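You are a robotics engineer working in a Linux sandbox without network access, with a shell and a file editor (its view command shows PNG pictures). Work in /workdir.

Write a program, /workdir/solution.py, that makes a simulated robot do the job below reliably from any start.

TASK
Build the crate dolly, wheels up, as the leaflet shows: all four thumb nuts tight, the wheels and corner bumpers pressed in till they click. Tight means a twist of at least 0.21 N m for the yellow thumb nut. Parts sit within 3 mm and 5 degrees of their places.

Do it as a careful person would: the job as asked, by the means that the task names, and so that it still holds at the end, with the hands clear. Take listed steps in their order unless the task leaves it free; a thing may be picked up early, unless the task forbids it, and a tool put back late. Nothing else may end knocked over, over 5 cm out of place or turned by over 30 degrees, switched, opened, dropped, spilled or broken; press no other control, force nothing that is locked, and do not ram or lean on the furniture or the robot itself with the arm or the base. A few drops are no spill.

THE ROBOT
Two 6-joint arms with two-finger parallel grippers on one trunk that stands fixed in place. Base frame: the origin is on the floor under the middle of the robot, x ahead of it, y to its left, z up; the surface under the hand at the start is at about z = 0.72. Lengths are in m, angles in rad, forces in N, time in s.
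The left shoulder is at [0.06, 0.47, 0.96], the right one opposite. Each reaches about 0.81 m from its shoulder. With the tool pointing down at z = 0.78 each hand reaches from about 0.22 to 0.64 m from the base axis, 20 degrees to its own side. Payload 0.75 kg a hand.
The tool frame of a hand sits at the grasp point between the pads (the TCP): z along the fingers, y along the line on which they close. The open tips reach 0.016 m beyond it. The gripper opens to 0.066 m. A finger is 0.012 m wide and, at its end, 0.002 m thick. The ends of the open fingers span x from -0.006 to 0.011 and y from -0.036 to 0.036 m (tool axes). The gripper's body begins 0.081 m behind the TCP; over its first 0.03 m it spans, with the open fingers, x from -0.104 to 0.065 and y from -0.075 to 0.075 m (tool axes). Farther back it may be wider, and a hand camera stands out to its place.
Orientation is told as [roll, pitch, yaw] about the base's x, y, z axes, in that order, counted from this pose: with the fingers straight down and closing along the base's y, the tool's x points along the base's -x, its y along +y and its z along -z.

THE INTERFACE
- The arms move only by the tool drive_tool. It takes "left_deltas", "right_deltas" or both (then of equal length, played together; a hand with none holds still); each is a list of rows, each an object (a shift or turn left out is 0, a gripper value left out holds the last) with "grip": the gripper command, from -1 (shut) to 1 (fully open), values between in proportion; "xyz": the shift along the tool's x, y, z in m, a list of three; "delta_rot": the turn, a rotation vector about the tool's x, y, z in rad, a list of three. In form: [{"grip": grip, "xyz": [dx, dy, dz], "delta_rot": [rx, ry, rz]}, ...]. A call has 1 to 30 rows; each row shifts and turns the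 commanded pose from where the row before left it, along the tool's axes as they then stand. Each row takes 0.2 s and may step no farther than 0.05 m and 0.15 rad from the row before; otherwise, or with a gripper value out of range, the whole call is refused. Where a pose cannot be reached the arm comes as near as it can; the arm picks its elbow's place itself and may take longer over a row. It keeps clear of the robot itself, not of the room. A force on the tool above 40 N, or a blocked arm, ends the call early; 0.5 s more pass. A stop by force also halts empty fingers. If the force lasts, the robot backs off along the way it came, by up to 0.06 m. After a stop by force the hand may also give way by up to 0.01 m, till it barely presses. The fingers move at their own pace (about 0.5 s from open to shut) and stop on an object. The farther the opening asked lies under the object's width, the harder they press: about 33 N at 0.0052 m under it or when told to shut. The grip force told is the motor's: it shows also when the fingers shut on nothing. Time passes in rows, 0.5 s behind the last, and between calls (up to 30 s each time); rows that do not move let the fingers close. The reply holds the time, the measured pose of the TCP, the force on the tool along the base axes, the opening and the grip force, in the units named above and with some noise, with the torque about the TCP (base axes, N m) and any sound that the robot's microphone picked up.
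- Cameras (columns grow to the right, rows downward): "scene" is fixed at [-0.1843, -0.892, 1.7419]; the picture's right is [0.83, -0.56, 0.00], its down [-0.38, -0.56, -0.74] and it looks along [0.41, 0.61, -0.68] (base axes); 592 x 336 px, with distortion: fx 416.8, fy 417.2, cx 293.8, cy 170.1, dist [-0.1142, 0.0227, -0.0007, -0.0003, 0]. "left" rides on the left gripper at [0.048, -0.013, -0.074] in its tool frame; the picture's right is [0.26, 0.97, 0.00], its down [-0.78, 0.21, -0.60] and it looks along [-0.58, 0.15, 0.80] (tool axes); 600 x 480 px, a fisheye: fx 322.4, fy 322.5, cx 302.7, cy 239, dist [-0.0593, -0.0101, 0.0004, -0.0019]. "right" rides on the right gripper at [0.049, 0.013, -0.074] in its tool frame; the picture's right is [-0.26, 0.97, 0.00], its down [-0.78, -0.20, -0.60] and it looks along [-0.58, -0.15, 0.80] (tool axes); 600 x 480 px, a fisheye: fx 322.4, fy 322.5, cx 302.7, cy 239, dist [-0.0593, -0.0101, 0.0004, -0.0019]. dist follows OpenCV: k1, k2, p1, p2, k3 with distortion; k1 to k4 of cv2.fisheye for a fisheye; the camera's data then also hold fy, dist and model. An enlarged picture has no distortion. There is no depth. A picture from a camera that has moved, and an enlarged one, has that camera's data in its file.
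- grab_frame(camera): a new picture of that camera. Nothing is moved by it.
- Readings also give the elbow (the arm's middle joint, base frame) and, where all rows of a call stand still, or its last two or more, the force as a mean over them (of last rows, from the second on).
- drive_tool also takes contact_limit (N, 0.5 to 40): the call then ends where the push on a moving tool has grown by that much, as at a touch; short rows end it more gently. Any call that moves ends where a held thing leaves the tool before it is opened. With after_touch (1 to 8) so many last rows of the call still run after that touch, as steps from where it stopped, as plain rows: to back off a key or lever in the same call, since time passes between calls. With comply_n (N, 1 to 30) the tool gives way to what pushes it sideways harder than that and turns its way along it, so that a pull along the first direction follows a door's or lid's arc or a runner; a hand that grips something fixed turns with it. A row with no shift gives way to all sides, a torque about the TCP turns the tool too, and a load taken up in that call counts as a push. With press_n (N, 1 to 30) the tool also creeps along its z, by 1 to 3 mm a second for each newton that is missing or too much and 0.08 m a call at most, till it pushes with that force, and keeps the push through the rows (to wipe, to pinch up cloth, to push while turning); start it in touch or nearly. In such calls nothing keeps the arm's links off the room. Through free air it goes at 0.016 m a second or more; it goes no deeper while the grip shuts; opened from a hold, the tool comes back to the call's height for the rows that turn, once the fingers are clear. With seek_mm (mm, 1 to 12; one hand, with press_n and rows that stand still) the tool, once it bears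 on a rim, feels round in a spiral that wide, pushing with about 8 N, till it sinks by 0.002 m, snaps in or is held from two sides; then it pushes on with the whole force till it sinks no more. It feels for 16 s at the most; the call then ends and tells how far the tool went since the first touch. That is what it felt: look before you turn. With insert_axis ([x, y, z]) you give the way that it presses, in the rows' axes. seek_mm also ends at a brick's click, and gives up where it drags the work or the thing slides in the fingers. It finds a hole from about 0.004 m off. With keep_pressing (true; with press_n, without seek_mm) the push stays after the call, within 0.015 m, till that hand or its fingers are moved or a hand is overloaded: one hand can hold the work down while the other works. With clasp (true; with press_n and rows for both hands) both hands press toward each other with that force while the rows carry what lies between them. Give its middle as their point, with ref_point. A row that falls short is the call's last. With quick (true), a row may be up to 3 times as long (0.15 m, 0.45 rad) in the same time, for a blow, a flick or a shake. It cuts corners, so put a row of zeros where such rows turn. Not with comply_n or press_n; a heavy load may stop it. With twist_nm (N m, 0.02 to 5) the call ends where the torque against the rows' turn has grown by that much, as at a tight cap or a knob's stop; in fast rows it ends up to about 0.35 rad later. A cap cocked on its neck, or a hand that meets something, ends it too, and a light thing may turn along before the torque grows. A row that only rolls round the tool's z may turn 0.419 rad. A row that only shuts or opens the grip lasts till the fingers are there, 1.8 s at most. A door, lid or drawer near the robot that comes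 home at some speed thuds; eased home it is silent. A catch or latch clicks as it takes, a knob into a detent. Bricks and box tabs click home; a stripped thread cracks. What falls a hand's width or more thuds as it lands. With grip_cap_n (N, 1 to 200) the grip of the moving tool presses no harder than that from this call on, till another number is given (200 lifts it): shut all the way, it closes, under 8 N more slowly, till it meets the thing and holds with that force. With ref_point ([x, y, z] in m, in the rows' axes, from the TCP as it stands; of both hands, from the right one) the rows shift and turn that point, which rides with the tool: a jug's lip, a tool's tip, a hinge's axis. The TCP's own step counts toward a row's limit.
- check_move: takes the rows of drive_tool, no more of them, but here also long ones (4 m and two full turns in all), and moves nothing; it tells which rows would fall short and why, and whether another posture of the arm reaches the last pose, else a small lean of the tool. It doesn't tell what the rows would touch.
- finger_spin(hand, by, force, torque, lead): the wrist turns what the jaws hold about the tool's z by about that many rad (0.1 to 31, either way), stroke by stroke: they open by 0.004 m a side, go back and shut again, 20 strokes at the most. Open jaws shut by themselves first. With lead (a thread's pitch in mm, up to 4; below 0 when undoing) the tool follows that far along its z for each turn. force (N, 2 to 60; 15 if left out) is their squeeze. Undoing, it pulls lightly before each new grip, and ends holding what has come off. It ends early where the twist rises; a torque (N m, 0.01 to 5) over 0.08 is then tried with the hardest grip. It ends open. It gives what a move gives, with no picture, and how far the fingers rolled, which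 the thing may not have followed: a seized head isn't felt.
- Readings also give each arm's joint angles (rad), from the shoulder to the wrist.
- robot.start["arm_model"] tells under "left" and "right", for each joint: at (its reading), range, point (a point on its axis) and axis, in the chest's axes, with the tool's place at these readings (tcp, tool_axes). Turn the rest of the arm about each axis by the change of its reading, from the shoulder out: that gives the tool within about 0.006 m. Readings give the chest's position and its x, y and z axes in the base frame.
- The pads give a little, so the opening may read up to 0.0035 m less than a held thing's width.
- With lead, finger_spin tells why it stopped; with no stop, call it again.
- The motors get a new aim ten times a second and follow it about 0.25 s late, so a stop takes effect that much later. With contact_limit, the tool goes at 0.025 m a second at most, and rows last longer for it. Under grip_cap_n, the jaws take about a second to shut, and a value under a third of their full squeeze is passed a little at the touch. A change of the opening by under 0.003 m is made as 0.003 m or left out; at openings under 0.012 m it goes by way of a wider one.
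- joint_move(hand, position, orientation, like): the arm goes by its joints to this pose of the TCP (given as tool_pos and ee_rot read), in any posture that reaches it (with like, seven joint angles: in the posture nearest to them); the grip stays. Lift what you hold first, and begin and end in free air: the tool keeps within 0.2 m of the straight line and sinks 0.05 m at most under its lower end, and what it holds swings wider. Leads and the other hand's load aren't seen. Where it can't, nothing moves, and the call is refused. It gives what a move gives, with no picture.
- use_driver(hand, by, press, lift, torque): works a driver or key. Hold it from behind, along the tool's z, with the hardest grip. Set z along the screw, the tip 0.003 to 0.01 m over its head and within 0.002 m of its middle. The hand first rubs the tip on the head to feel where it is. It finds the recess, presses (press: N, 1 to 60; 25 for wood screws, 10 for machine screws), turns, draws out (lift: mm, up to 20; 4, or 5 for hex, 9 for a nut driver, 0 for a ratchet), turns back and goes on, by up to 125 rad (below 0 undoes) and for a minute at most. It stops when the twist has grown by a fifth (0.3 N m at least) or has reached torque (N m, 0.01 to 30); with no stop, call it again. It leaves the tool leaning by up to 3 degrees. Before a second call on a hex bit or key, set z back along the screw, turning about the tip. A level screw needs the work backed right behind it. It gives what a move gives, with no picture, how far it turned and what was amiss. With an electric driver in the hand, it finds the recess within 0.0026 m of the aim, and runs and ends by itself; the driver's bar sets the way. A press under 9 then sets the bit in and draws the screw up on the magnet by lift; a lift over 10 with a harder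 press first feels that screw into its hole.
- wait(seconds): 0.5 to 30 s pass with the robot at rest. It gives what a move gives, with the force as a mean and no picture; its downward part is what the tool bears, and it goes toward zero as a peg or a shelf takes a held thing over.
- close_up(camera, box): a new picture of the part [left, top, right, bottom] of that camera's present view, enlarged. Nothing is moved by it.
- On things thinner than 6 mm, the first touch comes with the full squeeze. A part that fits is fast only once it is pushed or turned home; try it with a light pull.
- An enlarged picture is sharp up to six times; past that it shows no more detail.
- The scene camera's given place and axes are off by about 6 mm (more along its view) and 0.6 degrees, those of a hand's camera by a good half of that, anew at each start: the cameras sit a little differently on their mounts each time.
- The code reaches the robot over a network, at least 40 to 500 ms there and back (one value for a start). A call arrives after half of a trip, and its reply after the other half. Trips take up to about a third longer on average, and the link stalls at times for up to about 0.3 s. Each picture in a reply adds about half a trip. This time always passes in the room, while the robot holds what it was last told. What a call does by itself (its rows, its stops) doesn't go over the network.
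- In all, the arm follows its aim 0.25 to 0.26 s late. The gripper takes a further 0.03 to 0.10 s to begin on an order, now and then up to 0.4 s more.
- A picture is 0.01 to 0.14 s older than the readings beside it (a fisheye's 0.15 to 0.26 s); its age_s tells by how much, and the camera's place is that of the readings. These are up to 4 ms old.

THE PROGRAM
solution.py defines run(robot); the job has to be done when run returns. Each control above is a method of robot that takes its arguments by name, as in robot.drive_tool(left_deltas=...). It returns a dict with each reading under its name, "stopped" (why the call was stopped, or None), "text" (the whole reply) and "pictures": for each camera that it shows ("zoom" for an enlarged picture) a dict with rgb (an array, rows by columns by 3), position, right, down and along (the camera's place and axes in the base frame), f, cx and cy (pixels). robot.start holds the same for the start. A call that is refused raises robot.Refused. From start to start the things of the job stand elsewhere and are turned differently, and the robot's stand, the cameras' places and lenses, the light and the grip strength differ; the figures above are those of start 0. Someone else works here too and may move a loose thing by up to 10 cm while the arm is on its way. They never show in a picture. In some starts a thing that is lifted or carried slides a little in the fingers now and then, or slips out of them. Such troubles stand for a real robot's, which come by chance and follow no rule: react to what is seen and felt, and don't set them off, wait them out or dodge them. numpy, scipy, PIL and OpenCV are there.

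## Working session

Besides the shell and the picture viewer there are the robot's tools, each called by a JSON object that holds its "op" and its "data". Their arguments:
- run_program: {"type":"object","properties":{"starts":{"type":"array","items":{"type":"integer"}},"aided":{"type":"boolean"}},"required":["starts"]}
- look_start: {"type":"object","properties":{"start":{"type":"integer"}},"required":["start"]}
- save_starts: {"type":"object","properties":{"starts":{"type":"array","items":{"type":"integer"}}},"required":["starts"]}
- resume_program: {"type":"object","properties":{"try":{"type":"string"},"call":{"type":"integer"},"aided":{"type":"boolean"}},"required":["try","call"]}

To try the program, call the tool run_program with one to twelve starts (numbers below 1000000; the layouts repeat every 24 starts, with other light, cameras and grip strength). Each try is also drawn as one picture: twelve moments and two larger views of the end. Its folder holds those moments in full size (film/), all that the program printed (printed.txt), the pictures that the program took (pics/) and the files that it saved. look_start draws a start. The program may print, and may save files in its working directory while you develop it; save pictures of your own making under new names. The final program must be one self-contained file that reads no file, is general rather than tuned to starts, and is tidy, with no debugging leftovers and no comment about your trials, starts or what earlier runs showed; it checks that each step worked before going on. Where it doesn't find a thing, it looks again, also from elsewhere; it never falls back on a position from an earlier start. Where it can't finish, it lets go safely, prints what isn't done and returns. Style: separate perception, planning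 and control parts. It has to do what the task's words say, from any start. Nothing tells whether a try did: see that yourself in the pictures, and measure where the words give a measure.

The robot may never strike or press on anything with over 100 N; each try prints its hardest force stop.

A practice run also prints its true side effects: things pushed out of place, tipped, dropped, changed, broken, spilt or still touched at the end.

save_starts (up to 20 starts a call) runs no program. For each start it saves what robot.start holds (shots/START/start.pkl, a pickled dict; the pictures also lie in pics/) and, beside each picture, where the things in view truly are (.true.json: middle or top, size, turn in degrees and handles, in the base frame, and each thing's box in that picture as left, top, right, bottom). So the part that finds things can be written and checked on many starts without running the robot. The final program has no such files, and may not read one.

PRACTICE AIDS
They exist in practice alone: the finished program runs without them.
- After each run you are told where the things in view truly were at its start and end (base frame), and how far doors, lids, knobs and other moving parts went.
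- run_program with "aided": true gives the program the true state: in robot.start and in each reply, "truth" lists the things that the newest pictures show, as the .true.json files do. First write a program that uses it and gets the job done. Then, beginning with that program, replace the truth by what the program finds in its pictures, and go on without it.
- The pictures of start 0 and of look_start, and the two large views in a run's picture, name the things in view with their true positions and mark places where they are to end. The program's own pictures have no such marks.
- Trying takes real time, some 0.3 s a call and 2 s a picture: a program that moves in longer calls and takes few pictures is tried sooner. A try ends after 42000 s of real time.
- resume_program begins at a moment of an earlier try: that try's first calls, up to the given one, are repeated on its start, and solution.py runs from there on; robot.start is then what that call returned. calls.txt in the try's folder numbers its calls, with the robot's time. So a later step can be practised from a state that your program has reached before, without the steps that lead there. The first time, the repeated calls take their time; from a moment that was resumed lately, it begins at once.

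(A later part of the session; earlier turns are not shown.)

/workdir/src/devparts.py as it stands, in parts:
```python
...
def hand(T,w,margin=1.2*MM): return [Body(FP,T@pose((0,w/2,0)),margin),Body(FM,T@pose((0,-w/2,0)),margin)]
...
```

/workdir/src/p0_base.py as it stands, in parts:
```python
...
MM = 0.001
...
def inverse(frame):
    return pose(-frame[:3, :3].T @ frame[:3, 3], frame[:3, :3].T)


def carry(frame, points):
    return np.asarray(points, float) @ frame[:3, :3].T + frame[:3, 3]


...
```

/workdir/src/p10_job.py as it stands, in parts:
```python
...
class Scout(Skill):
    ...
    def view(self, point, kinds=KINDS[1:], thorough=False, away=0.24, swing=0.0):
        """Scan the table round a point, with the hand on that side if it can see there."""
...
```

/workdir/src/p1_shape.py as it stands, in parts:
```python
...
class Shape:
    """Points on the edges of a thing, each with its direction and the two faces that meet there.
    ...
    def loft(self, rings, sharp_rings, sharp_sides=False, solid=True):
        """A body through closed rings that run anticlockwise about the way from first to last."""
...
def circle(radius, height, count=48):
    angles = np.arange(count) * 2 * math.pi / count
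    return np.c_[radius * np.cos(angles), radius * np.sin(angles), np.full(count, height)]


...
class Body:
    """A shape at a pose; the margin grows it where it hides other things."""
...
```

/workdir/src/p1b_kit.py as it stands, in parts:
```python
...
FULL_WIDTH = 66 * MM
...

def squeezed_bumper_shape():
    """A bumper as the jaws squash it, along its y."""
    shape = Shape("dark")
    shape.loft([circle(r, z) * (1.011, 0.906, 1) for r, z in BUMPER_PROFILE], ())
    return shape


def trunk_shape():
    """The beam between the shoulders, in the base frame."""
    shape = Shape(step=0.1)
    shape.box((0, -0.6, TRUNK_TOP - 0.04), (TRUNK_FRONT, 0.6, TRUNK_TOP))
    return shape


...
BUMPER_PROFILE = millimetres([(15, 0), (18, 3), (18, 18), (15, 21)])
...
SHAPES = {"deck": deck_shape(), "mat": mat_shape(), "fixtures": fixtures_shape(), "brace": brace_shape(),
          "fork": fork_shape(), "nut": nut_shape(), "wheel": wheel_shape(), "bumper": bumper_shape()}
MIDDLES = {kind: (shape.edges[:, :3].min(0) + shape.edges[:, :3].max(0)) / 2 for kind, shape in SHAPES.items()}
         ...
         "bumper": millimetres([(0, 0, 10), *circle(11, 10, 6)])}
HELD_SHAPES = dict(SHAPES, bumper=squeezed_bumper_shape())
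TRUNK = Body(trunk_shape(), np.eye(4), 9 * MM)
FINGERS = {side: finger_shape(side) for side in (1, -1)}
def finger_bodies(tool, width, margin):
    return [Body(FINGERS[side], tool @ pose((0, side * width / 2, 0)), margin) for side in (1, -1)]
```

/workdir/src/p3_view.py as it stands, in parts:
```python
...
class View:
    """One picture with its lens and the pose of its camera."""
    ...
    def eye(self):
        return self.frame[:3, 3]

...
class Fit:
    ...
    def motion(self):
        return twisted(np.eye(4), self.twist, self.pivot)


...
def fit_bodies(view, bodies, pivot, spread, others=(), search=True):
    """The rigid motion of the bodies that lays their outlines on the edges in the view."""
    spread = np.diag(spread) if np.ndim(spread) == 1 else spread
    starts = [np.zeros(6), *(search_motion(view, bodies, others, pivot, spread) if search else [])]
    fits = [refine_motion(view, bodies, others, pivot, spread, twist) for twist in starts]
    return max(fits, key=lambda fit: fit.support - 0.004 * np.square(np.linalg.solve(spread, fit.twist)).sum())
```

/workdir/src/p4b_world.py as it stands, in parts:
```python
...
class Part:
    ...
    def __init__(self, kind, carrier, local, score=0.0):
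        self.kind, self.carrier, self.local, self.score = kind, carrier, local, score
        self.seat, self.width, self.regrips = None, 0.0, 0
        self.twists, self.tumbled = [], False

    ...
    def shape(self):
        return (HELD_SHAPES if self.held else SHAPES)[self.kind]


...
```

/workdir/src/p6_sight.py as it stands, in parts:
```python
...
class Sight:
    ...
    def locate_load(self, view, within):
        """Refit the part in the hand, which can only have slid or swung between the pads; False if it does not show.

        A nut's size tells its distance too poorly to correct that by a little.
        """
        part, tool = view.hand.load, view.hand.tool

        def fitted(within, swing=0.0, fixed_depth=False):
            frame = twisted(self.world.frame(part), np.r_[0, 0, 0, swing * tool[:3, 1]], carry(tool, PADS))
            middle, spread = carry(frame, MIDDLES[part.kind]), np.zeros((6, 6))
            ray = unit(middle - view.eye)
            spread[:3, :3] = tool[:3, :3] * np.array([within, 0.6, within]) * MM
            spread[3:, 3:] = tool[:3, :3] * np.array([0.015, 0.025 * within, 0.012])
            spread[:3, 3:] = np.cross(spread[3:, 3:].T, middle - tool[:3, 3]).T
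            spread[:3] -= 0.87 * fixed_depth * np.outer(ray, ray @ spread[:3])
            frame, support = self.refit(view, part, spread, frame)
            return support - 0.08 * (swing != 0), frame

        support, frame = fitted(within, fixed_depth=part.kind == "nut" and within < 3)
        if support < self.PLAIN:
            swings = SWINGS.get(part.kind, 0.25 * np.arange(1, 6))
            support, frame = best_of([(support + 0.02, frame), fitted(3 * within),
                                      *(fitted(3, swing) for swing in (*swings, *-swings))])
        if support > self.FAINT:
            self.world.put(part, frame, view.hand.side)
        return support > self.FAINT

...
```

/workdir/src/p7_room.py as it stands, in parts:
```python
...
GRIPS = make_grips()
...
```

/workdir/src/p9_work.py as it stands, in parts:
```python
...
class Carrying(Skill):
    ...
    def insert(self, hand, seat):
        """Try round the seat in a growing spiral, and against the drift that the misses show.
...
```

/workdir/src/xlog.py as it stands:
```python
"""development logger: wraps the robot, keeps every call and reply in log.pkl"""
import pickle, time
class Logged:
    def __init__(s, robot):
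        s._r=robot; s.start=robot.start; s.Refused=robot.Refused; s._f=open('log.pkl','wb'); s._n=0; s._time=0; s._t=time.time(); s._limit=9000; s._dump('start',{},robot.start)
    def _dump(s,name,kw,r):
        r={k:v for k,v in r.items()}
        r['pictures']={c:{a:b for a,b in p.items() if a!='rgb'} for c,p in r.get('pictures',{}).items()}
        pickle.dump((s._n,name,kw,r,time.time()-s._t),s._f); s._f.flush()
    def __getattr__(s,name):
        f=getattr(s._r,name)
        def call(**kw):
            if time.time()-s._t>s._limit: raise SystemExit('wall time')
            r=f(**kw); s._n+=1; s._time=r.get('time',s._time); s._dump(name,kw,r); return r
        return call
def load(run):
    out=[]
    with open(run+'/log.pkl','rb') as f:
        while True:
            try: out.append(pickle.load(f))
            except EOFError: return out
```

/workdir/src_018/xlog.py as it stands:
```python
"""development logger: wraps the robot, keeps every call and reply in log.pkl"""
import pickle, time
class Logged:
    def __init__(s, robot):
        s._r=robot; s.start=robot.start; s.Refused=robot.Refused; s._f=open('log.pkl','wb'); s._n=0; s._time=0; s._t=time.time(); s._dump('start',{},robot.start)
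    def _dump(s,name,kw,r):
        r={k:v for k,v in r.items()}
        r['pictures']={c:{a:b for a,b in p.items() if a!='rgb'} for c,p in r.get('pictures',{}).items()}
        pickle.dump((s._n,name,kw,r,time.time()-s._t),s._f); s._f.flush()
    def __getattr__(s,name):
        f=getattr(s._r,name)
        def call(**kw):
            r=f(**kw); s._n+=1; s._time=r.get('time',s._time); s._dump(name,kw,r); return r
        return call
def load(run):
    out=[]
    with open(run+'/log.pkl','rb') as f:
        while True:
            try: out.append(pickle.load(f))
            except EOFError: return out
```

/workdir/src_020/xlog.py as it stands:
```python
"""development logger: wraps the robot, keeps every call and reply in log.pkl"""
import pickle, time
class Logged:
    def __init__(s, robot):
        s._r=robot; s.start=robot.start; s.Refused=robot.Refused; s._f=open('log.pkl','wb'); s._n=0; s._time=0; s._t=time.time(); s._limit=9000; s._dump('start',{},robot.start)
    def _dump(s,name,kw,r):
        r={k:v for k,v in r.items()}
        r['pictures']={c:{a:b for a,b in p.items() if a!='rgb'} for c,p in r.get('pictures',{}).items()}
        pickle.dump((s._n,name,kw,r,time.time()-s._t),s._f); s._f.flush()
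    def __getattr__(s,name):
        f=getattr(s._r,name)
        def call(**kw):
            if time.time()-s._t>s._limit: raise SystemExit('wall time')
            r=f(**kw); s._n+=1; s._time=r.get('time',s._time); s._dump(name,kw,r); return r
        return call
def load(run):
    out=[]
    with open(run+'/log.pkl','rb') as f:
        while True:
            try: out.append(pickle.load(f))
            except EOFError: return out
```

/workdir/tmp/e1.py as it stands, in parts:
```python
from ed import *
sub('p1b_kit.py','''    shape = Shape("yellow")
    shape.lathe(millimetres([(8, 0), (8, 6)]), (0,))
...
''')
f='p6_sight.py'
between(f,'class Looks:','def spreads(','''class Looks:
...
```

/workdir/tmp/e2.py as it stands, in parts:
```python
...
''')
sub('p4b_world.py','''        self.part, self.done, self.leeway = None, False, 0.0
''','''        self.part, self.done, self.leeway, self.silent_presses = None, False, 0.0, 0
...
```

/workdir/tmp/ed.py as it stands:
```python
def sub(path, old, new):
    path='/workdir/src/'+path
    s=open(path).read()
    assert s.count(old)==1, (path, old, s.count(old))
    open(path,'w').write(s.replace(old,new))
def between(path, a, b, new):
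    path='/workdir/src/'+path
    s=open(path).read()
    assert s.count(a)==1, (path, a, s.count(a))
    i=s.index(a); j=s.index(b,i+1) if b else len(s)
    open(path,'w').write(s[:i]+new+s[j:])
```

```bash
cd /workdir/tmp; cat ../src/p5_hand.py; python3 - <<'E'
import sys; sys.path.insert(0,'/workdir/src')
from xlog import load
for n,name,kw,rep,t in load('/workdir/runs/023_start72'):
    if 1024<=n<=1046 and 'left_width' in rep:
        print(n,name,rep['time'],rep['left_width'],rep['left_finger_force'],[r.get('grip') for r in kw.get('left_deltas',[])][:3],{k:v for k,v in kw.items() if 'deltas' not in k})
E
```

```text
from p0_base import *
from p2_kin import *
from p1b_kit import *
from p4_belief import *
# ======================================================================
# Control: the arms
# ======================================================================

SIDES = ("left", "right")


class Trouble(Exception):
    """A step did not go as it should."""


class Stopped(Trouble):
    """The robot ended a move by itself."""


def read_pose(reply, side):
    axes = Rotation.from_euler("xyz", reply[side + "_ee_rot"]).as_matrix() @ DOWN
    return pose(reply[side + "_tool_pos"], axes)


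class Hand:
    """One arm. Poses are true ones; the commands lead them by the joints' sag and friction."""

    SAG = np.array([[0, -2.5, 0, 0, 1.5, 0], [0, -28, -9, 0, 0, 0]]) * 1e-3
    BAND = np.array([[2, 1.5, 5.5, 2, 2, 1.5], [0, 16.5, 0, 0, 0, 0]]) * 1e-3
    REVERSAL = 1.2e-3
    STIFFNESS = np.array([43, 265, 227, 10.4, 37, 10.4]) * 1.5

    def __init__(self, rig, side):
        self.rig, self.side = rig, side
        self.chain = rig.belief.chains[side]
        self.command = read_pose(rig.robot.start, side)
        self.way = np.zeros(6)
        self.trim = np.zeros((2, 6))
        self.mount = self.given_mount = None
        self.load, self.held_width, self.parked = None, 0.0, False
        self.read(rig.robot.start)
        self.goal = self.q

    def read(self, reply):
        self.note(read_pose(reply, self.side))
        self.joints = reply[self.side + "_joint angles"]
        self.width = reply[self.side + "_width"]
        self.squeeze = reply[self.side + "_finger_force"]
        self.force = np.array(reply[self.side + "_contact_force"])
        self.torque = np.array(reply[self.side + "_torque"])

    def note(self, reading):
        self.q = self.chain.solve(reading)
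        self.rig.belief.follow(self.side, self.q)

    @property
    def tool(self):
        return self.rig.belief.true_tool(self.side, self.q)

    @property
    def other(self):
        return next(hand for hand in self.rig.hands.values() if hand is not self)

    def reading_for(self, tool):
        return self.rig.belief.reading_for(self.side, tool)

    def lead(self, q):
        loads = self.chain.loads(q)
        sag, band = self.SAG[0] + self.SAG[1] * loads, self.BAND[0] + self.BAND[1] * np.abs(loads)
        share = (self.way + 1) / 2
        return sag + band * self.way + (1 - share) * self.trim[0] + share * self.trim[1]

    def aim(self, q):
        """The command that brings the joints from their last goal to these readings."""
        self.way = np.clip(self.way + (q - self.goal) / self.REVERSAL, -1, 1)
        self.goal = q
        return self.chain.forward(q + self.lead(q))

    def aims(self, tools, force=(0, 0, 0), point=(0, 0, 0)):
        """The commands for these poses, with the joints wound up to press with this force at a point of the tool."""
        commands = []
        for tool in tools:
            q = self.reading_for(tool)
            torques = self.chain.jacobian(q).T @ np.r_[force, np.cross(tool[:3, :3] @ point, force)]
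            commands.append(self.aim(q + torques / self.STIFFNESS))
        return commands

    def relaxed(self):
        """The command under which the joints rest where they are, in the middle of their friction."""
        self.goal, self.way = self.q, np.zeros(6)
        return self.aim(self.q)

    def learn_lag(self):
        """After a move through free air: lead further where a joint fell short, and start from here."""
        short = np.clip(self.goal - self.q, -0.02, 0.02)
        share = (self.way + 1) / 2
        self.trim += short * (0.15 + 0.35 * np.array([1 - share, share]))
        self.trim = np.clip(self.trim, -0.035, 0.035)
        self.goal = self.q

    def restart(self):
        """Tell the robot to stay as it is: after a stop or a shortfall it has changed its command."""
        command = self.relaxed()
        angles = Rotation.from_matrix(command[:3, :3] @ DOWN).as_euler("xyz")
        try:
            self.rig.read(self.rig.robot.joint_move(hand=self.side, position=command[:3, 3].tolist(),
                                                    orientation=angles.tolist(), like=list(self.joints)))
        except self.rig.robot.Refused:
            note("RESTART REFUSED")  #D
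            command = self.chain.forward(self.q)
        self.command, self.goal = command, self.q

    def follow(self, tools, still=1, free=True, force=(0, 0, 0), point=(0, 0, 0), quick=False):
        self.rig.drive({self: self.aims(tools, force, point)}, still, quick=quick)
        if free:
            self.learn_lag()

    def seek(self, way):
        """Let the robot feel for the hole that the load has missed."""
        try:
            self.rig.send({self: [{}] * 3}, press_n=8, seek_mm=3, insert_axis=(way @ self.tool[:3, :3]).tolist())
        except Stopped:
            self.check_load()
        else:
            self.restart()

    def holds_load(self):
        return self.squeeze > 8 and self.width > self.held_width - 4 * MM

    def check_load(self):
        if not self.holds_load():
            raise Trouble(f"the {self.load.kind} has left the hand")

    def move(self, tool, step=0.02, turn_step=0.1, **options):
        start = self.rig.belief.true_tool(self.side, self.goal)
        self.follow(line(start, tool, step, turn_step), **options)

    def miss(self, tool, point=(0, 0, 0)):
        """The twist from where the tool is to this pose, taken at a point that rides with the tool."""
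        return twist_between(self.tool @ pose(point), tool @ pose(point))

    def settle(self, tool, within=0.7 * MM, turn_within=0.012, tries=5, point=(0, 0, 0), weights=(1, 1, 1)):
        """Correct the pose in free air till it is near enough."""
        far_off = 0
        for attempt in range(tries + 1):
            miss = self.miss(tool, point)
            if np.linalg.norm(miss[:3] * weights) < within and np.linalg.norm(miss[3:]) < turn_within:
                return
            far_off = (far_off + 1) * (np.linalg.norm(miss[:3]) > 5 * MM + within)
            if far_off == 3:
                self.trim *= 0
                raise Trouble("something is in the way of the hand")
            if attempt < tries:
                self.follow([tool])

    def grip(self, width):
        if width == 0 or abs(width - self.width) > 2 * MM:
            self.rig.drive({self: []}, 0, width)

    def release(self, width):
        """Stop pushing and twisting, then open the jaws."""
        self.rig.drive({self: [self.relaxed()]}, 1, width)


class Rig:
    """The robot with both arms."""

    ROWS = 30

    def __init__(self, robot):
        self.robot = robot
        chest = np.array(robot.start["chest position"])
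        self.belief = Belief({side: Chain(chest + robot.start["arm_model"][side]["point"][1]) for side in SIDES})
        self.hands = {side: Hand(self, side) for side in SIDES}
        self.clicked = False

    def read(self, reply):
        for hand in self.hands.values():
            hand.read(reply)
        self.clicked |= any(sound in str(reply.get("heard")) for sound in ("snap", "click"))

    def heard_click(self):
        """Whether there was a click since this was last asked."""
        clicked, self.clicked = self.clicked, False
        return clicked

    def send(self, rows, **options):
        try:
            reply = self.robot.drive_tool(**{hand.side + "_deltas": steps for hand, steps in rows.items()}, **options)
        except self.robot.Refused as refusal:
            for hand in rows:
                hand.restart()
            raise Trouble(f"the move was refused: {refusal}")
        self.read(reply)
        if reply["stopped"] or "out of reach" in reply["text"]:
            note("STOP", [line for line in reply["text"].split("\n") if "out of reach" in line or line.startswith("stopped")])  #D
            fell_short = max(np.abs(hand.goal - hand.q).max() for hand in rows) > 0.08
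            for hand in rows:
                hand.restart()
            if reply["stopped"] or fell_short:
                raise Stopped(reply["stopped"] or "the arm cannot go there")

    def drive(self, commands, still=1, width=None, quick=False):
        """Take the hands through lists of commanded poses of equal length, rest, and then set the jaws."""
        rows = {hand: [] for hand in commands}
        for targets in zip(*commands.values()):
            count = max(len(line(hand.command, target, 0.045, 0.44 if quick else 0.14))
                        for hand, target in zip(commands, targets))
            for hand, target in zip(commands, targets):
                start = hand.command
                for k in range(count):
                    after = blend(start, target, (k + 1) / count)
                    step = inverse(hand.command) @ after
                    rows[hand].append({"xyz": step[:3, 3].tolist(), "delta_rot": turn_vector(step).tolist()})
                    hand.command = after
        last = [{}] * still + ([] if width is None else [{"grip": float(min(2 * width / FULL_WIDTH - 1, 1))}])
        rows = {hand: steps + last for hand, steps in rows.items()}
        for first in range(0, len(next(iter(rows.values()))), self.ROWS):
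            self.send({hand: steps[first:first + self.ROWS] for hand, steps in rows.items()}, quick=quick)
1024 drive_tool 1753.8 0.0511 0.0 [None, None] {'quick': False}
1025 drive_tool 1755.5 0.0311 25.2 [-1.0] {'quick': False}
1026 drive_tool 1757.3 0.0311 25.0 [None, None, None] {'quick': False}
1027 drive_tool 1760.6 0.0311 25.6 [None, None, None] {'quick': False}
1028 drive_tool 1761.8 0.0311 24.8 [None, None] {'quick': False}
1029 drive_tool 1763.0 0.0311 25.1 [None, None] {'quick': False}
1031 drive_tool 1766.0 0.0311 24.5 [None, None, None] {'quick': False}
1033 drive_tool 1768.1 0.0311 25.2 [None, None] {'quick': False}
1034 drive_tool 1769.3 0.0311 24.9 [None, None] {'quick': False}
1035 drive_tool 1770.5 0.0311 24.9 [None, None] {'quick': False}
1036 drive_tool 1771.8 0.0311 24.4 [None, None] {'quick': False}
1037 drive_tool 1773.0 0.0311 25.3 [None, None] {'quick': False}
1038 drive_tool 1774.2 0.0311 25.5 [None, None] {'quick': False}
1039 drive_tool 1776.7 0.0333 26.2 [None, None, None] {'quick': False}
1040 drive_tool 1778.3 0.034 25.7 [None, None, None] {'quick': False}
1041 drive_tool 1780.0 0.034 26.2 [None, None, None] {'quick': False}
1043 drive_tool 1783.0 0.034 25.8 [None, None, None] {'quick': False}
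1044 drive_tool 1784.4 0.034 26.1 [None, None, None] {'quick': False}
1046 drive_tool 1786.5 0.034 25.7 [None, None] {'quick': False}
```

```bash
cd /workdir/tmp; cat > t_h23b.py <<'E'
from t_h23 import *
import functools
np.set_printoptions(precision=2,suppress=True,linewidth=200)
D=pickle.load(open('h23_bumper.pkl','rb'))
@functools.cache
def shape(y,bulge,zb):
    sh=Shape("dark"); sh.loft([(circle(r,z)-(0,0,10.5*MM))*(1+bulge*(1-y),y,1+zb*(1-y))+(0,0,10.5*MM) for r,z in BUMPER_PROFILE],()); return sh
D=[e for e in D if e['k']<3]
V=[]
for e in D:
    v=View(e['pic']); v.frame=e['mount']; v.blockers=finger_bodies(np.eye(4),e['width']+.5*MM,2.5*MM); V.append(v)
for give,bulge,zb in [(1.3,.12,0),(.9,0,0),(.5,0,0),(1.3,0,0),(.9,0,.2),(.9,.1,.1)]:
  sup=[];tr=[];first=[]
  for i,(e,v) in enumerate(zip(D,V)):
    if e['k']==0: frame=inverse(GRIPS['bumper'][e['grip']].tool); within=3
    else: within=1.5
    spread=np.diag([within*MM,.6*MM,within*MM,.015,.025*within,.012])
    y=round(min(1,(e['width']*1000+give)/36),2)
    f=fit_bodies(v,[Body(shape(y,bulge,zb),frame)],carry(frame,MIDDLES['bumper']),spread,search=e['k']==0)
    frame=f.motion@frame; sup.append((f.support,e['width']>.033))
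    if e['k']==0: first.append(f.twist*1000)
    elif e['width']>.033>D[i-1]['width'] and e['k']==1: tr.append(f.twist*1000)
  sup=np.array(sup)
  print(give,bulge,zb,'sup',sup[sup[:,1]==0,0].mean().round(3),np.median(sup[sup[:,1]==1,0]).round(3),'transition',np.median(tr,0),'first',np.mean(first,0),np.std(first,0))
E
python3 t_h23b.py
```

```text
1.3 0.12 0 sup 0.833 0.754 transition [ 0.51  0.07 -0.85 -0.58 -2.06  0.16] first [-0.14 -0.02  0.    0.18  0.53 -0.25] [ 0.84  0.2   1.11  2.76 24.44  1.04]
0.9 0 0 sup 0.821 0.753 transition [ 0.3   0.01 -0.55 -0.17  3.65  0.38] first [ 0.3   0.01 -0.79  0.13  3.66 -0.29] [ 0.84  0.12  1.13  2.76 25.94  1.06]
0.5 0 0 sup 0.788 0.694 transition [ 0.31  0.01 -0.53 -0.94  4.88  0.21] first [ 0.48  0.03 -1.2   0.05 17.28 -0.16] [ 0.83  0.1   1.13  3.15 31.59  1.36]
1.3 0 0 sup 0.821 0.775 transition [ 0.33  0.05 -0.55 -0.53  0.23  0.21] first [ 0.11 -0.01 -0.4   0.16 -8.31 -0.31] [ 0.83  0.15  1.09  2.99 23.77  0.98]
0.9 0 0.2 sup 0.818 0.752 transition [ 0.38  0.02 -0.71 -0.31  0.26  0.36] first [ 0.18  0.   -0.52  0.26  9.   -0.41] [ 0.84  0.13  1.1   2.89 28.98  1.14]
0.9 0.1 0.1 sup 0.806 0.738 transition [ 0.49  0.04 -0.87 -0.34 -1.29  0.12] first [ 0.01 -0.01 -0.3   0.03 15.09 -0.22] [ 0.84  0.17  1.13  2.94 31.56  1.2 ]
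```

```bash
cd /workdir/tmp; sed -i 's/^for give,bulge,zb in .*/for give,bulge,zb in [(1.8,.12,0),(1.8,.25,0),(1.6,.12,0),(1.8,.25,.25),(2.2,.25,0)]:/' t_h23b.py; python3 t_h23b.py; sed -i 's/^for give,bulge,zb in .*/for give,bulge,zb in [(1.3,.12,0),(1.1,.06,0)]:/; s/y=round(min(1,(e\[.width.\]\*1000+give)\/36),2)/y=round(min(1,(e["width"]*1000+give+.4*(e["width"]*1000-31.5))\/36),2)/' t_h23b.py;  python3 t_h23b.py
```

```text
1.8 0.12 0 sup 0.807 0.777 transition [ 0.57  0.08 -0.84  1.16 -6.36  0.15] first [ -0.32  -0.05   0.43   0.19 -18.18  -0.13] [ 0.82  0.25  1.12  3.62 24.97  1.15]
1.8 0.25 0 sup 0.832 0.782 transition [ 0.77  0.11 -1.17  1.26 -5.54  0.25] first [ -0.56  -0.06   0.81  -0.02 -10.73  -0.22] [ 0.82  0.3   1.15  2.77 24.11  1.22]
1.6 0.12 0 sup 0.827 0.777 transition [ 0.55  0.08 -0.84  0.75 -3.18  0.09] first [ -0.25  -0.04   0.26   0.15 -11.53  -0.14] [ 0.83  0.23  1.11  2.98 23.72  1.11]
1.8 0.25 0.25 sup 0.84 0.78 transition [ 0.86  0.13 -1.37  0.69 -9.14  0.26] first [-0.66 -0.07  1.05  0.24 -5.84 -0.33] [ 0.82  0.33  1.12  2.72 24.48  1.07]
2.2 0.25 0 sup 0.785 0.787 transition [ 0.81  0.14 -1.22 -0.39 -8.94 -0.05] first [ -0.65  -0.08   1.05   0.05 -22.95  -0.19] [ 0.81  0.33  1.13  4.19 26.81  1.21]
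1.3 0.12 0 sup 0.822 0.763 transition [  0.33  -0.    -0.4    0.74 -14.02   0.06] first [-0.12 -0.02 -0.03  0.14 -0.79 -0.25] [ 0.84  0.2   1.13  2.83 26.73  1.09]
1.1 0.06 0 sup 0.815 0.77 transition [  0.17  -0.    -0.15  -0.66 -12.62   0.09] first [ 0.07 -0.01 -0.39  0.08  2.34 -0.26] [ 0.85  0.17  1.16  3.32 29.77  1.08]
```

```bash
cd /workdir/tmp; head -12 ../src/p0_base.py; python3 - <<'E'
from ed import *
between('p1b_kit.py','def squeezed_bumper_shape():','def trunk_shape','''@cache
def squashed_bumper_shape(share):
    shape = Shape("dark")
    shape.loft([circle(r, z) * (1.1 - 0.1 * share, share, 1) for r, z in BUMPER_PROFILE], ())
    return shape


def held_shape(kind, jaws):
    """A part between jaws that are this far apart: they squash a bumper along its y."""
    if kind == "bumper":
        return squashed_bumper_shape(round(float(np.interp(jaws, (30 * MM, 34 * MM), (0.85, 1))), 2))
    return SHAPES[kind]


''')
sub('p1b_kit.py','HELD_SHAPES = dict(SHAPES, bumper=squeezed_bumper_shape())\n','')
sub('p1b_kit.py','from p2_kin import *\n','from p2_kin import *\nfrom functools import cache\n')
sub('p4b_world.py','return (HELD_SHAPES if self.held else SHAPES)[self.kind]','return held_shape(self.kind, self.jaws) if self.held else SHAPES[self.kind]')
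sub('p4b_world.py','self.seat, self.width, self.regrips = None, 0.0, 0','self.seat, self.width, self.jaws, self.regrips = None, 0.0, FULL_WIDTH, 0')
sub('p6_sight.py','''        part, tool = view.hand.load, view.hand.tool
''','''        part, tool = view.hand.load, view.hand.tool
        part.jaws = view.hand.width
''')
E
cat ../build.py; python3 --version; for s in 72 73 74 75 76 77 78 79 80 81 82 83; do echo "== $s"; awk '/STEP carry [a-z]* bumper.* to (far|near)/{print "bumpers at",$1; exit} /TROUBLE|SEARCH|STOP|STEP None|LARGE/{print}' ../runs/023_start$s/x.txt | cut -c1-140; done
```

```text
"""Builds the crate dolly in the leaflet's order: braces, forks, thumb nuts, wheels, bumpers.

Perception fits the outlines of the mat, the deck and the parts to the hand cameras' pictures, which also
corrects the arms' readings. Planning chooses each step anew from what is known, and has the deck moved
nearer where a seat is out of reach. Control carries a step out and checks it by sight, feel or sound.
Poses are 4 x 4 matrices; lengths are in metres and angles in radians unless told otherwise.
"""
import math

import cv2
import numpy as np
from scipy.spatial import ConvexHull
"""build.py dev|final : put src/p*.py together into solution.py"""
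import re,sys
ORDER='p0_base p1_shape p2_kin p1b_kit p3_view p4_belief p4b_world p6_sight p7_room p8_plan p5_hand p9_work p10_job'.split()
dev=sys.argv[1]=='dev'
out=[]
for name in ORDER:
    lines=[]
    for line in open('/workdir/src/%s.py'%name).read().split('\n'):
        if re.match(r'from (p\d\w*|devlog|collections|contextlib) import',line): continue
        if line.endswith('#D') and not dev: continue
        if line.lstrip().startswith('#R '):
            if dev: continue
            line=line.replace('#R ','')
        lines.append(line)
    out.append('\n'.join(lines).strip('\n'))
text='\n\n\n'.join(out)+'\n'
text=text.replace('import math\n','import math\nfrom collections import Counter, namedtuple\nfrom contextlib import contextmanager, suppress\n',1)
text=re.sub(r'\n{4,}','\n\n\n',text)
if dev:
    text=text.replace('\ndef run(robot):','\ndef run_job(robot):')+open('/workdir/src/devtail.py').read()
open(sys.argv[2] if len(sys.argv)>2 else '/workdir/solution.py','w').write(text)
print(len(text.split('\n')),'lines')
Python 3.13.15
== 72
510 TROUBLE the nut lies otherwise than it seemed 
886 STOP ['stopped in row 3 (right hand): it sank and bears again, or is held from two sides; the commanded pose is now the measured one']
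bumpers at 1014
== 73
163 TROUBLE the far brace does not go on 
167 SEARCH brace 0
201 STEP None
205 STEP None
240 SEARCH brace 0
1144 STOP ['stopped in row 3 (left hand): it sank and bears again, or is held from two sides; the commanded pose is now the measured one']
bumpers at 1270
== 74
36 SEARCH fork 0
836 STOP ['stopped in row 3 (right hand): it sank and bears again, or is held from two sides; the commanded pose is now the measured one']
884 TROUBLE the wheel is no longer there 
884 SEARCH wheel 0
bumpers at 957
== 75
36 SEARCH fork 0
291 TROUBLE the fork is no longer there 
291 SEARCH fork 0
bumpers at 1110
== 76
173 STOP ['stopped in row 7 (right hand): the held thing left the tool; the commanded pose is now the measured one']
174 TROUBLE stopped in row 7 (right hand): the held thing left the tool; the commanded pose is now the measured one 
174 SEARCH fork 0
935 STOP ['stopped in row 3 (right hand): it sank and bears again, or is held from two sides; the commanded pose is now the measured one']
bumpers at 987
== 77
36 SEARCH nut 0
256 TROUBLE the far brace does not go on 
403 SEARCH nut 1
1123 STOP ['stopped in row 3 (right hand): it sank and bears again, or is held from two sides; the commanded pose is now the measured one']
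1218 STOP ['stopped in row 3 (left hand): it sank and bears again, or is held from two sides; the commanded pose is now the measured one']
bumpers at 1235
== 78
407 STOP ['stopped in row 4 (right hand): the held thing left the tool; the commanded pose is now the measured one']
411 TROUBLE stopped in row 4 (right hand): the held thing left the tool; the commanded pose is now the measured one 
968 STOP ['stopped in row 8 (left hand): the force on the tool passed its limit at 40 N (the readings are from after the stop); the commande
969 TROUBLE stopped in row 8 (left hand): the force on the tool passed its limit at 40 N (the readings are from after the stop); the command
bumpers at 1072
== 79
193 TROUBLE the fingers did not close on the brace 
205 TROUBLE the fingers did not close on the brace 
215 TROUBLE the fingers did not close on the brace 
225 TROUBLE the fingers did not close on the brace 
237 TROUBLE the fingers did not close on the brace 
246 TROUBLE the fingers did not close on the brace 
255 TROUBLE the fingers did not close on the brace 
268 TROUBLE the fingers did not close on the brace 
268 STEP None
353 TROUBLE the far brace does not go on 
1124 STOP ['stopped in row 5 (left hand): the held thing left the tool; the commanded pose is now the measured one']
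1125 TROUBLE stopped in row 5 (left hand): the held thing left the tool; the commanded pose is now the measured one 
1125 SEARCH wheel 0
1249 TROUBLE the wheel cannot be put there as it is held 
bumpers at 1300
== 80
148 STOP ['stopped in row 25 (right hand): the held thing left the tool; the commanded pose is now the measured one']
149 TROUBLE stopped in row 25 (right hand): the held thing left the tool; the commanded pose is now the measured one 
149 SEARCH fork 0
237 STOP ['stopped in row 5 (right hand): the held thing left the tool; the commanded pose is now the measured one']
238 TROUBLE stopped in row 5 (right hand): the held thing left the tool; the commanded pose is now the measured one 
238 SEARCH fork 0
1024 STOP ['left hand out of reach, approached as far as the arm can: row 1 (row 1: joint 2 at its end (1 is at the shoulder); short by 0.00
1027 TROUBLE the arm cannot go there 
bumpers at 1264
== 81
bumpers at 988
== 82
bumpers at 1092
== 83
360 STOP ['stopped in row 2 (right hand): the held thing left the tool; the commanded pose is now the measured one']
364 TROUBLE stopped in row 2 (right hand): the held thing left the tool; the commanded pose is now the measured one 
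bumpers at 1016
```

```bash
cd /workdir; sed -i "s/(p\\\\d\\\\w\*|devlog|collections|contextlib)/(p\\\\d\\\\w*|devlog|collections|contextlib|functools)/; s/from contextlib import contextmanager, suppress\\\\n'/from contextlib import contextmanager, suppress\\\\nfrom functools import cache\\\\n'/" build.py; grep -n functools build.py; awk '$1>=36 && $1<=245' runs/023_start73/x.txt | grep -v anchor | grep -v -E 'refit (fork|nut|wheel|bumper)' | cut -c1-150 | awk '{k=$1" "$2; if($2=="refit" && k==p){c++; if(c>0) next} else c=0; p=k; print}'
```

```text
9:        if re.match(r'from (p\d\w*|devlog|collections|contextlib|functools) import',line): continue
17:text=text.replace('import math\n','import math\nfrom collections import Counter, namedtuple\nfrom contextlib import contextmanager, suppress\nfrom functools import cache\n',1)
36 CHECKPOINT t=79 cpu=13
36 STEP carry right brace [-133.5 -172.6    8.5] grip 0 cost 2.0 to near
38 go left 13 [305.  500.  955.7] lean 0 q [ 1.2 -3.1 22.4  0.  12.1  0.6] miss [-0.2  0.1 -1.  -0.1  3.2  3.8]
39 go right 12 [ 306.5 -248.3  796.9] lean 2 q [ 7.3  2.7 22.   0.1  6.2 -8.8] miss [-0.1  0.7 -0.6 -1.9 -0.7 -0.3]
40   refit brace 0.88 239 [-1.2  0.5  1.9 -1.3  1.4 -2.8]
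42   refit brace 0.87 251 [ 0.  -0.7 -0.3  0.9  2.9  1.4]
46   at grip [ 0.6  0.2  0.4 -4.1 -2.6 -5.4]
47   gripped 39.60 32.60
49 go right 12 [415.5 -75.9 803.6] lean 0 q [ 8.2  8.1 12.1  0.3 11.4 -8. ] miss [  3.    5.    7.1  17.5 -14.8  -1.3]
51   refit brace 0.88 230 [ 0.1  0.5 -0.2 -3.2  3.2 -1.4]
53   refit brace 0.88 223 [ 0.  -0.4  0.4 -2.  -1.9  0.1]
58   lined up [0.1 0.4 0.8 2.8 2.  3.3]
59   lower 20.50 lag -1.69 [-7.  -8.   0.2]
60   lower 12.67 lag 0.15 [-2.2 -2.3  1. ]
61   lower 4.83 lag -0.37 [-0.5 -0.5  0.5]
62   lower -3.00 lag 4.13 [-4.2 -4.5  6.5]
63   refit brace 0.94 222 [ 0.  -0.5 -0.4  4.7 -1.4  0.3]
63   down [1.  1.1 7.3] [-4.2 -4.5  6.5]
66   refit brace 0.93 231 [ 0.1 -0.9  0.1  6.7 -4.7 -0.5]
66   verify brace near [0.9 0.1 8.2]
66 CHECKPOINT t=128 cpu=16
66 STEP carry right brace [-134.6  172.5    9.4] grip 3 cost 2.1 to far
68 go right 9 [306.5  90.4 800.1] lean 24 q [10.9  8.6 11.6  2.9  7.5 -6.9] miss [-0.1  0.5 -1.2 -1.   6.3 -7.8]
69   refit brace 0.83 190 [-0.2 -0.1  1.   1.7 -5.3 -1.7]
71   refit brace 0.80 213 [ 0.  -0.1 -0.   1.2 -6.6  1. ]
75   at grip [ 1.4  2.2  2.3  5.3 -2.2 -0.1]
76   gripped 39.60 32.80
78 go right 13 [547.8 -84.9 804.6] lean 24 q [  5.5  10.1   8.6   4.1  10.8 -12.1] miss [  3.2   4.3   7.8  14.5 -11.3   3.2]
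81   refit brace 0.68 202 [ 0.2  0.1 -0.   0.8  0.6 -0.3]
83   refit brace 0.67 201 [ 0.  -0.  -0.  -1.3 -3.  -0.6]
89   lined up [-2.  -1.5 -5.3 -2.4  0.7  2.8]
91   refit brace 0.66 200 [-0.  -0.   0.   0.   0.2 -0. ]
97   lined up [-1.8 -0.  -2.7 -2.   1.9  6.4]
98   lower 20.50 lag -1.35 [-13.7  -8.7   2. ]
99   lower 12.67 lag -0.22 [-8.6 -6.5  1.7]
100   lower 4.83 lag 0.33 [-6.2 -4.3  1.3]
101   lower -3.00 lag 6.38 [-20.  -13.5   8.6]
102   refit brace 0.84 177 [-0.1 -1.2  0.1 -1.2  2.7  0.3]
102   down [1.2 3.  6. ] [-20.  -13.5   8.6]
102   MISS 1 offset [-0.5  0.5  0. ] drift [-0. -0. -0.] landing [1.1 0.5 3. ]
104   refit brace 0.71 206 [  0.    1.4  -0.2 -12.2  -5.2  -1.6]
110   lined up [ 0.1 -0.2 -0.3 -0.1  2.4 -4. ]
111   lower 20.50 lag -0.70 [-12.6  -7.7   0.3]
112   lower 12.67 lag -0.46 [-13.9  -8.5   1.5]
113   lower 4.83 lag 4.31 [-6.5 -3.7  2.3]
114   refit brace 0.82 178 [-0.  -1.7  0.   0.8 -1.7  0.5]
114   down [ 1.   9.1 10.5] [-6.5 -3.7  2.3]
114   MISS 2 offset [ 0.1 -1.   0. ] drift [0.7 0.  0. ] landing [1.  0.1 9.1]
116   refit brace 0.66 202 [ 0.1  1.5 -0.1 -2.1 -4.2 -0.3]
121   lined up [-0.2 -0.  -0.9  1.7 -3.3  2.6]
122   lower 20.50 lag -3.92 [ 5.6  3.4 -0.6]
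123   lower 12.67 lag -1.69 [-9.  -4.9  1.5]
124   lower 4.83 lag 0.25 [-11.7  -7.9   1.6]
125   lower -3.00 lag 6.19 [-17.8 -13.4   8.6]
126   refit brace 0.83 170 [-0.1 -1.3 -0.  -6.6 -1.1 -0. ]
126   down [1.2 3.  5.3] [-17.8 -13.4   8.6]
126   MISS 3 offset [0.7 1.  0. ] drift [1.  0.5 0. ] landing [1.1 0.4 3. ]
128   refit brace 0.72 201 [ 0.1  1.5 -0.1 -6.2  1.1 -0.8]
131   lined up [ 0.3  0.3  1.1 -1.3 -1.8 -1.4]
132   lower 20.50 lag 0.27 [-11.1  -7.2   0.8]
133   lower 12.67 lag 1.81 [-1.1 -1.5  0.7]
134   lower 4.83 lag -0.36 [-15.2  -7.9   1.7]
135   lower -3.00 lag 6.18 [-9.  -7.2  6.3]
136   refit brace 0.76 169 [-0.  -1.5  0.1  1.3  4.2  0.2]
136   down [ 1.2  3.1 10.8] [-9.  -7.2  6.3]
136   MISS 4 offset [-1.4 -0.2  0. ] drift [1.2 0.2 0. ] landing [1.1 0.5 3.1]
138   refit brace 0.67 200 [ 0.   1.3 -0.  -1.  -0.3 -0.1]
140   lined up [ 0.2 -0.1  1.5  0.2 -1.5  2.4]
141   lower 20.50 lag -1.06 [4.3 3.1 1.1]
142   lower 12.67 lag -1.02 [-11.7  -6.7   1.1]
143   lower 4.83 lag 0.51 [-12.9  -7.2   0.7]
144   lower -3.00 lag 5.95 [-3.  -1.9  3.9]
145   refit brace 0.85 174 [-0.1 -1.6  0.1 -1.4  5.   0.4]
145   down [1.2 3.1 2.2] [-3.  -1.9  3.9]
145   MISS 5 offset [ 1.3 -0.8  0. ] drift [1.5 0.5 0. ] landing [1.2 0.1 3.1]
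147   refit brace 0.70 199 [ 0.   1.6 -0.2  1.3 -3.5  0.4]
153   lined up [-2.7 -2.  -5.2 -8.4  9.1  1.3]
155   refit brace 0.66 200 [-0.   0.1  0.  -0.5  0.3 -0.2]
161   lined up [ 0.7  0.5  1.  -3.4  0.1 -3. ]
162   lower 20.50 lag 5.99 [-14.4  -9.4   4.6]
163   refit brace 0.67 196 [-0.  -2.3  0.1 -7.4 -1.4  0.4]
163   down [ 3.8 26.7  9.5] [-14.4  -9.4   4.6]
163   MISS 7 offset [-0.9 -1.6  0. ] drift [1.4 0.9 0. ] landing [ 1.7 -3.4 26.7]
163 TROUBLE the far brace does not go on 
163 CHECKPOINT t=262 cpu=22
164 go right 6 [548.6 -47.  785.5] lean 26 q [  6.   11.5   6.4   4.3  11.1 -11.6] miss [ 3.3 -0.3 -0.9  4.7 -2.3 -6.8]
167 CHECKPOINT t=272 cpu=22
167 SEARCH brace 0
168 go right 21 [ 305.  -500.   955.7] lean 0 q [-1.4 -3.1 22.6  0.3 11.7 -1.8] miss [-0.2  0.4  2.  -5.3  7.1  4.1]
169 go left 21 [490.8   1.2 848.1] lean 20 q [-8.8  9.5  7.9  1.8 11.  -6. ] miss [ 1.   0.1  2.   0.4 -0.9 -2.9]
170 ADMIT brace 0.73 [579.9  37.  745.5] tilt 40 []
170 CHECKPOINT t=283 cpu=24
170 STEP Shift(station=(-0.094, -0.022), pitch=-8)
171 go left 21 [305.  500.  955.7] lean 0 q [ 1.2 -3.  22.4  0.  12.1  0.6] miss [-1.8  1.4 -1.1  1.2 -0.9  6.1]
173 go left 17 [376.3 106.6 803.8] lean 8 q [-8.1  7.  13.9 -1.1 11.6 -8.2] miss [ 0.1 -1.7 -1.6  5.2  0.6  1.8]
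183 go right 12 [ 375.1 -267.9  805.3] lean 8 q [ 5.2  4.4 19.   1.1  9.3  4.3] miss [ 0.5 -0.3  2.1 -1.4 -3.   5.4]
192   pegs [11.1, 11.1]
193   lead [41.2  0.4] [(array([ 0.2, -0.7,  2. , -3.4,  2.4,  0.5]), array([-8.4,  7.2, -0.3])), (array([ 1.6, -0.7,  1.4,  6.8,  0.4, -1.5]), array(
194   lead [-90.1 -21.8] [(array([-1.9,  0.2,  0.5, -0. ,  5.8, -8.3]), array([  8.4, -12.4,  -8.7])), (array([ 0.2,  0.6,  1.1, -2.6, -1.3, -2.8]), a
195   lead [-92.6 -21.8] [(array([-3.8, -0.3,  0. ,  1.8,  6.9, -5.8]), array([  8.4, -13.2,  -8.3])), (array([-0.8,  0.2,  0.8, -2.7, -1.3, -0.8]), a
196   lead [-94.4 -22.9] [(array([ 2.1,  1.1, -1.6,  2.1, -3.7,  1. ]), array([ 0.7, -3.8,  9. ])), (array([ 1.6,  1. , -0.1,  4.5, -6.7, -2.6]), arra
201   deck at [-0.3 -1.1  0.5 -1.5  7.7  7.7] from [-92.6 -21.8]
201 CHECKPOINT t=341 cpu=26
201 STEP None
203 go right 11 [ 305.  -500.   955.7] lean 0 q [-1.3 -3.  22.6  0.3 11.8 -1.8] miss [-0.  -0.2  1.9 -6.7 -3.1  1.8]
204 go left 11 [433.5  32.4 846.6] lean 0 q [-8.6  9.5  7.4 -0.  14.6 -4.9] miss [-3.  -0.7 -1.1  2.6 -7.1 -5.1]
205 CHECKPOINT t=350 cpu=27
205 STEP None
207 go left 19 [305.  500.  955.7] lean 0 q [ 1.3 -3.1 22.5  0.1 12.1  0.6] miss [ 1.7 -2.3 -1.9 -5.2  4.6 -0.9]
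208 go right 13 [ 436.3 -221.4  870.4] lean 0 q [ 5.7  4.4 16.1  0.2 10.8  2.3] miss [-0.9  1.9  0.5 -2.   3.7 -4.3]
209 ADMIT fork 0.50 [ 385.  -339.   726.3] tilt 0 []
209 ADMIT fork 0.54 [ 384.9 -338.9  726.6] tilt 0 []
209 ADMIT nut 0.67 [ 374.4 -407.   725.8] tilt 0 []
209 ADMIT wheel 0.50 [ 543.2 -396.6  745.5] tilt 1 []
209 ADMIT wheel 0.66 [ 455.  -410.2  750.6] tilt 90 []
210 go right 7 [ 303.3 -204.1  870.4] lean 0 q [ 8.3  1.9 19.9  0.3  9.4  3.7] miss [ 0.3 -3.7 -2.9 -4.9  1.9  4.5]
212 go right 9 [ 298.2 -397.9  870.4] lean 0 q [ 2.8 -1.3 24.1  0.3  8.5  0.7] miss [-0.8  0.9 -0.7 -4.3 -1.3  1.8]
213 ADMIT wheel 0.62 [ 544.1 -396.9  745.2] tilt 0 []
214 go right 9 [ 294.  -587.4  870.4] lean 0 q [-4.8 -0.9 23.7  0.3  8.4 -3.3] miss [ 1.1  1.3  0.9 -3.5  3.1 -0.6]
216 go right 8 [ 450.1 -589.6  870.4] lean 0 q [-3.   3.2 18.1  0.3 10.  -2.2] miss [-0.7 -1.1  0.8 -2.4  4.5 -2.4]
217 ADMIT bumper 0.89 [ 440.3 -506.9  721.1] tilt 14 []
218 go right 9 [ 432.9 -396.5  870.4] lean 0 q [ 1.9  2.5 19.1  0.2  9.6  0.3] miss [-3.2 -2.2 -1.1 -2.   6.1 -6.1]
219 ADMIT fork 0.42 [ 513.  -339.9  725.4] tilt 0 []
220 go right 9 [ 582.5 -395.7  870.4] lean 0 q [ 1.3  7.  11.5  0.2 12.9  0.1] miss [-0.3  0.5 -2.2 -1.1 -2.2 -0.2]
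221 ADMIT fork 0.54 [ 511.7 -339.3  726.8] tilt 1 []
221 ADMIT nut 0.65 [ 542.1 -531.6  718.9] tilt 1 []
221 ADMIT bumper 0.75 [ 601.2 -527.   718. ] tilt 0 []
222 go right 9 [ 590.3 -590.5  870.4] lean 0 q [-2.3  7.6 10.4  0.2 13.3 -1.8] miss [ 1.9 -0.2  0.7 -1.7 -2.4  0.6]
224 go right 14 [ 305.  -500.   955.7] lean 0 q [-1.3 -3.  22.5  0.3 11.7 -1.7] miss [-2.4 -1.8 -0.  -5.2  6.9  3. ]
225 go left 18 [434.7  61.8 884.1] lean 0 q [-8.2  8.   9.1 -0.  14.4 -4.8] miss [-0.7 -1.1 -1.2  3.7 -5.1 -1.9]
226 ADMIT fork 0.52 [512.9 176.6 726.3] tilt 0 []
226 ADMIT fork 0.57 [386.6 176.9 726.2] tilt 0 []
226 ADMIT nut 0.74 [400.8 243.1 725.2] tilt 0 []
226 ADMIT bumper 0.95 [547.2 312.2 725.7] tilt 0 []
227 go left 7 [301.8  44.4 884.1] lean 0 q [-10.6   5.5  13.7   0.   12.4  -6. ] miss [ 2.3  0.5  0.1 -3.6 -2.1 -1.3]
229 go left 9 [298.5 240.9 884.1] lean 0 q [-7.6  0.8 21.   0.   9.8 -4.4] miss [ 0.  -2.8 -0.  -3.  -3.1  1.5]
230 ADMIT nut 0.70 [318.6 298.  724.7] tilt 0 []
230 ADMIT bumper 0.96 [338.8 351.9 720. ] tilt 8 []
231 go left 9 [293.4 432.6 884.1] lean 0 q [-1.5 -2.  24.2  0.   9.4 -1.1] miss [-1.4 -2.7 -2.4  0.1 -2.9  1.9]
233 go left 8 [448.5 431.5 884.1] lean 0 q [-1.   2.5 18.5  0.1 10.5 -1. ] miss [ 0.1  1.3 -0.4 -6.9 -5.6  6.8]
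234 ADMIT wheel 0.82 [570.6 421.8 738.4] tilt 0 []
235 go left 9 [432.  238.2 884.1] lean 0 q [-5.5  3.8 16.4  0.  11.2 -3.4] miss [ 0.6 -0.8 -0.5  0.6 -0.  -1.4]
236 ADMIT wheel 0.76 [606.1 253.7 744.8] tilt 0 []
237 go left 11 [580.8 236.3 884.1] lean 0 q [-4.2  8.8  7.6  0.  15.1 -2.7] miss [ 1.3 -2.9  1.6 -0.3 -2.6 -1.9]
239 go left 9 [588.3 431.  884.1] lean 0 q [-0.6  6.9 11.1  0.1 13.6 -0.9] miss [ 0.8 -5.1 -2.  -3.  -5.8 -6.6]
240 CHECKPOINT t=430 cpu=39
240 SEARCH brace 0
241 go left 17 [427.2  35.2 865.3] lean 0 q [-8.7  9.1  7.7  0.1 14.7 -5. ] miss [-0.7  1.8  1.1 -3.7 -0.8  5.3]
242 ADMIT brace 0.48 [448.  -57.6 743.9] tilt 2 []
242 CHECKPOINT t=435 cpu=40
242 STEP carry right brace [100.5  45.4   1.1] grip 0 cost 1.6 to far
244 go left 19 [305.  500.  955.7] lean 0 q [ 1.2 -3.  22.4  0.1 12.1  0.5] miss [-1.4 -0.8 -1.  -2.3  3.4 -4.9]
245 go right 24 [449.2 -62.3 806.1] lean 2 q [ 7.9  9.6  8.7  0.5 13.3 22. ] miss [ 0.4 -0.1 -0.8 -3.5 -5.  -4.6]
```

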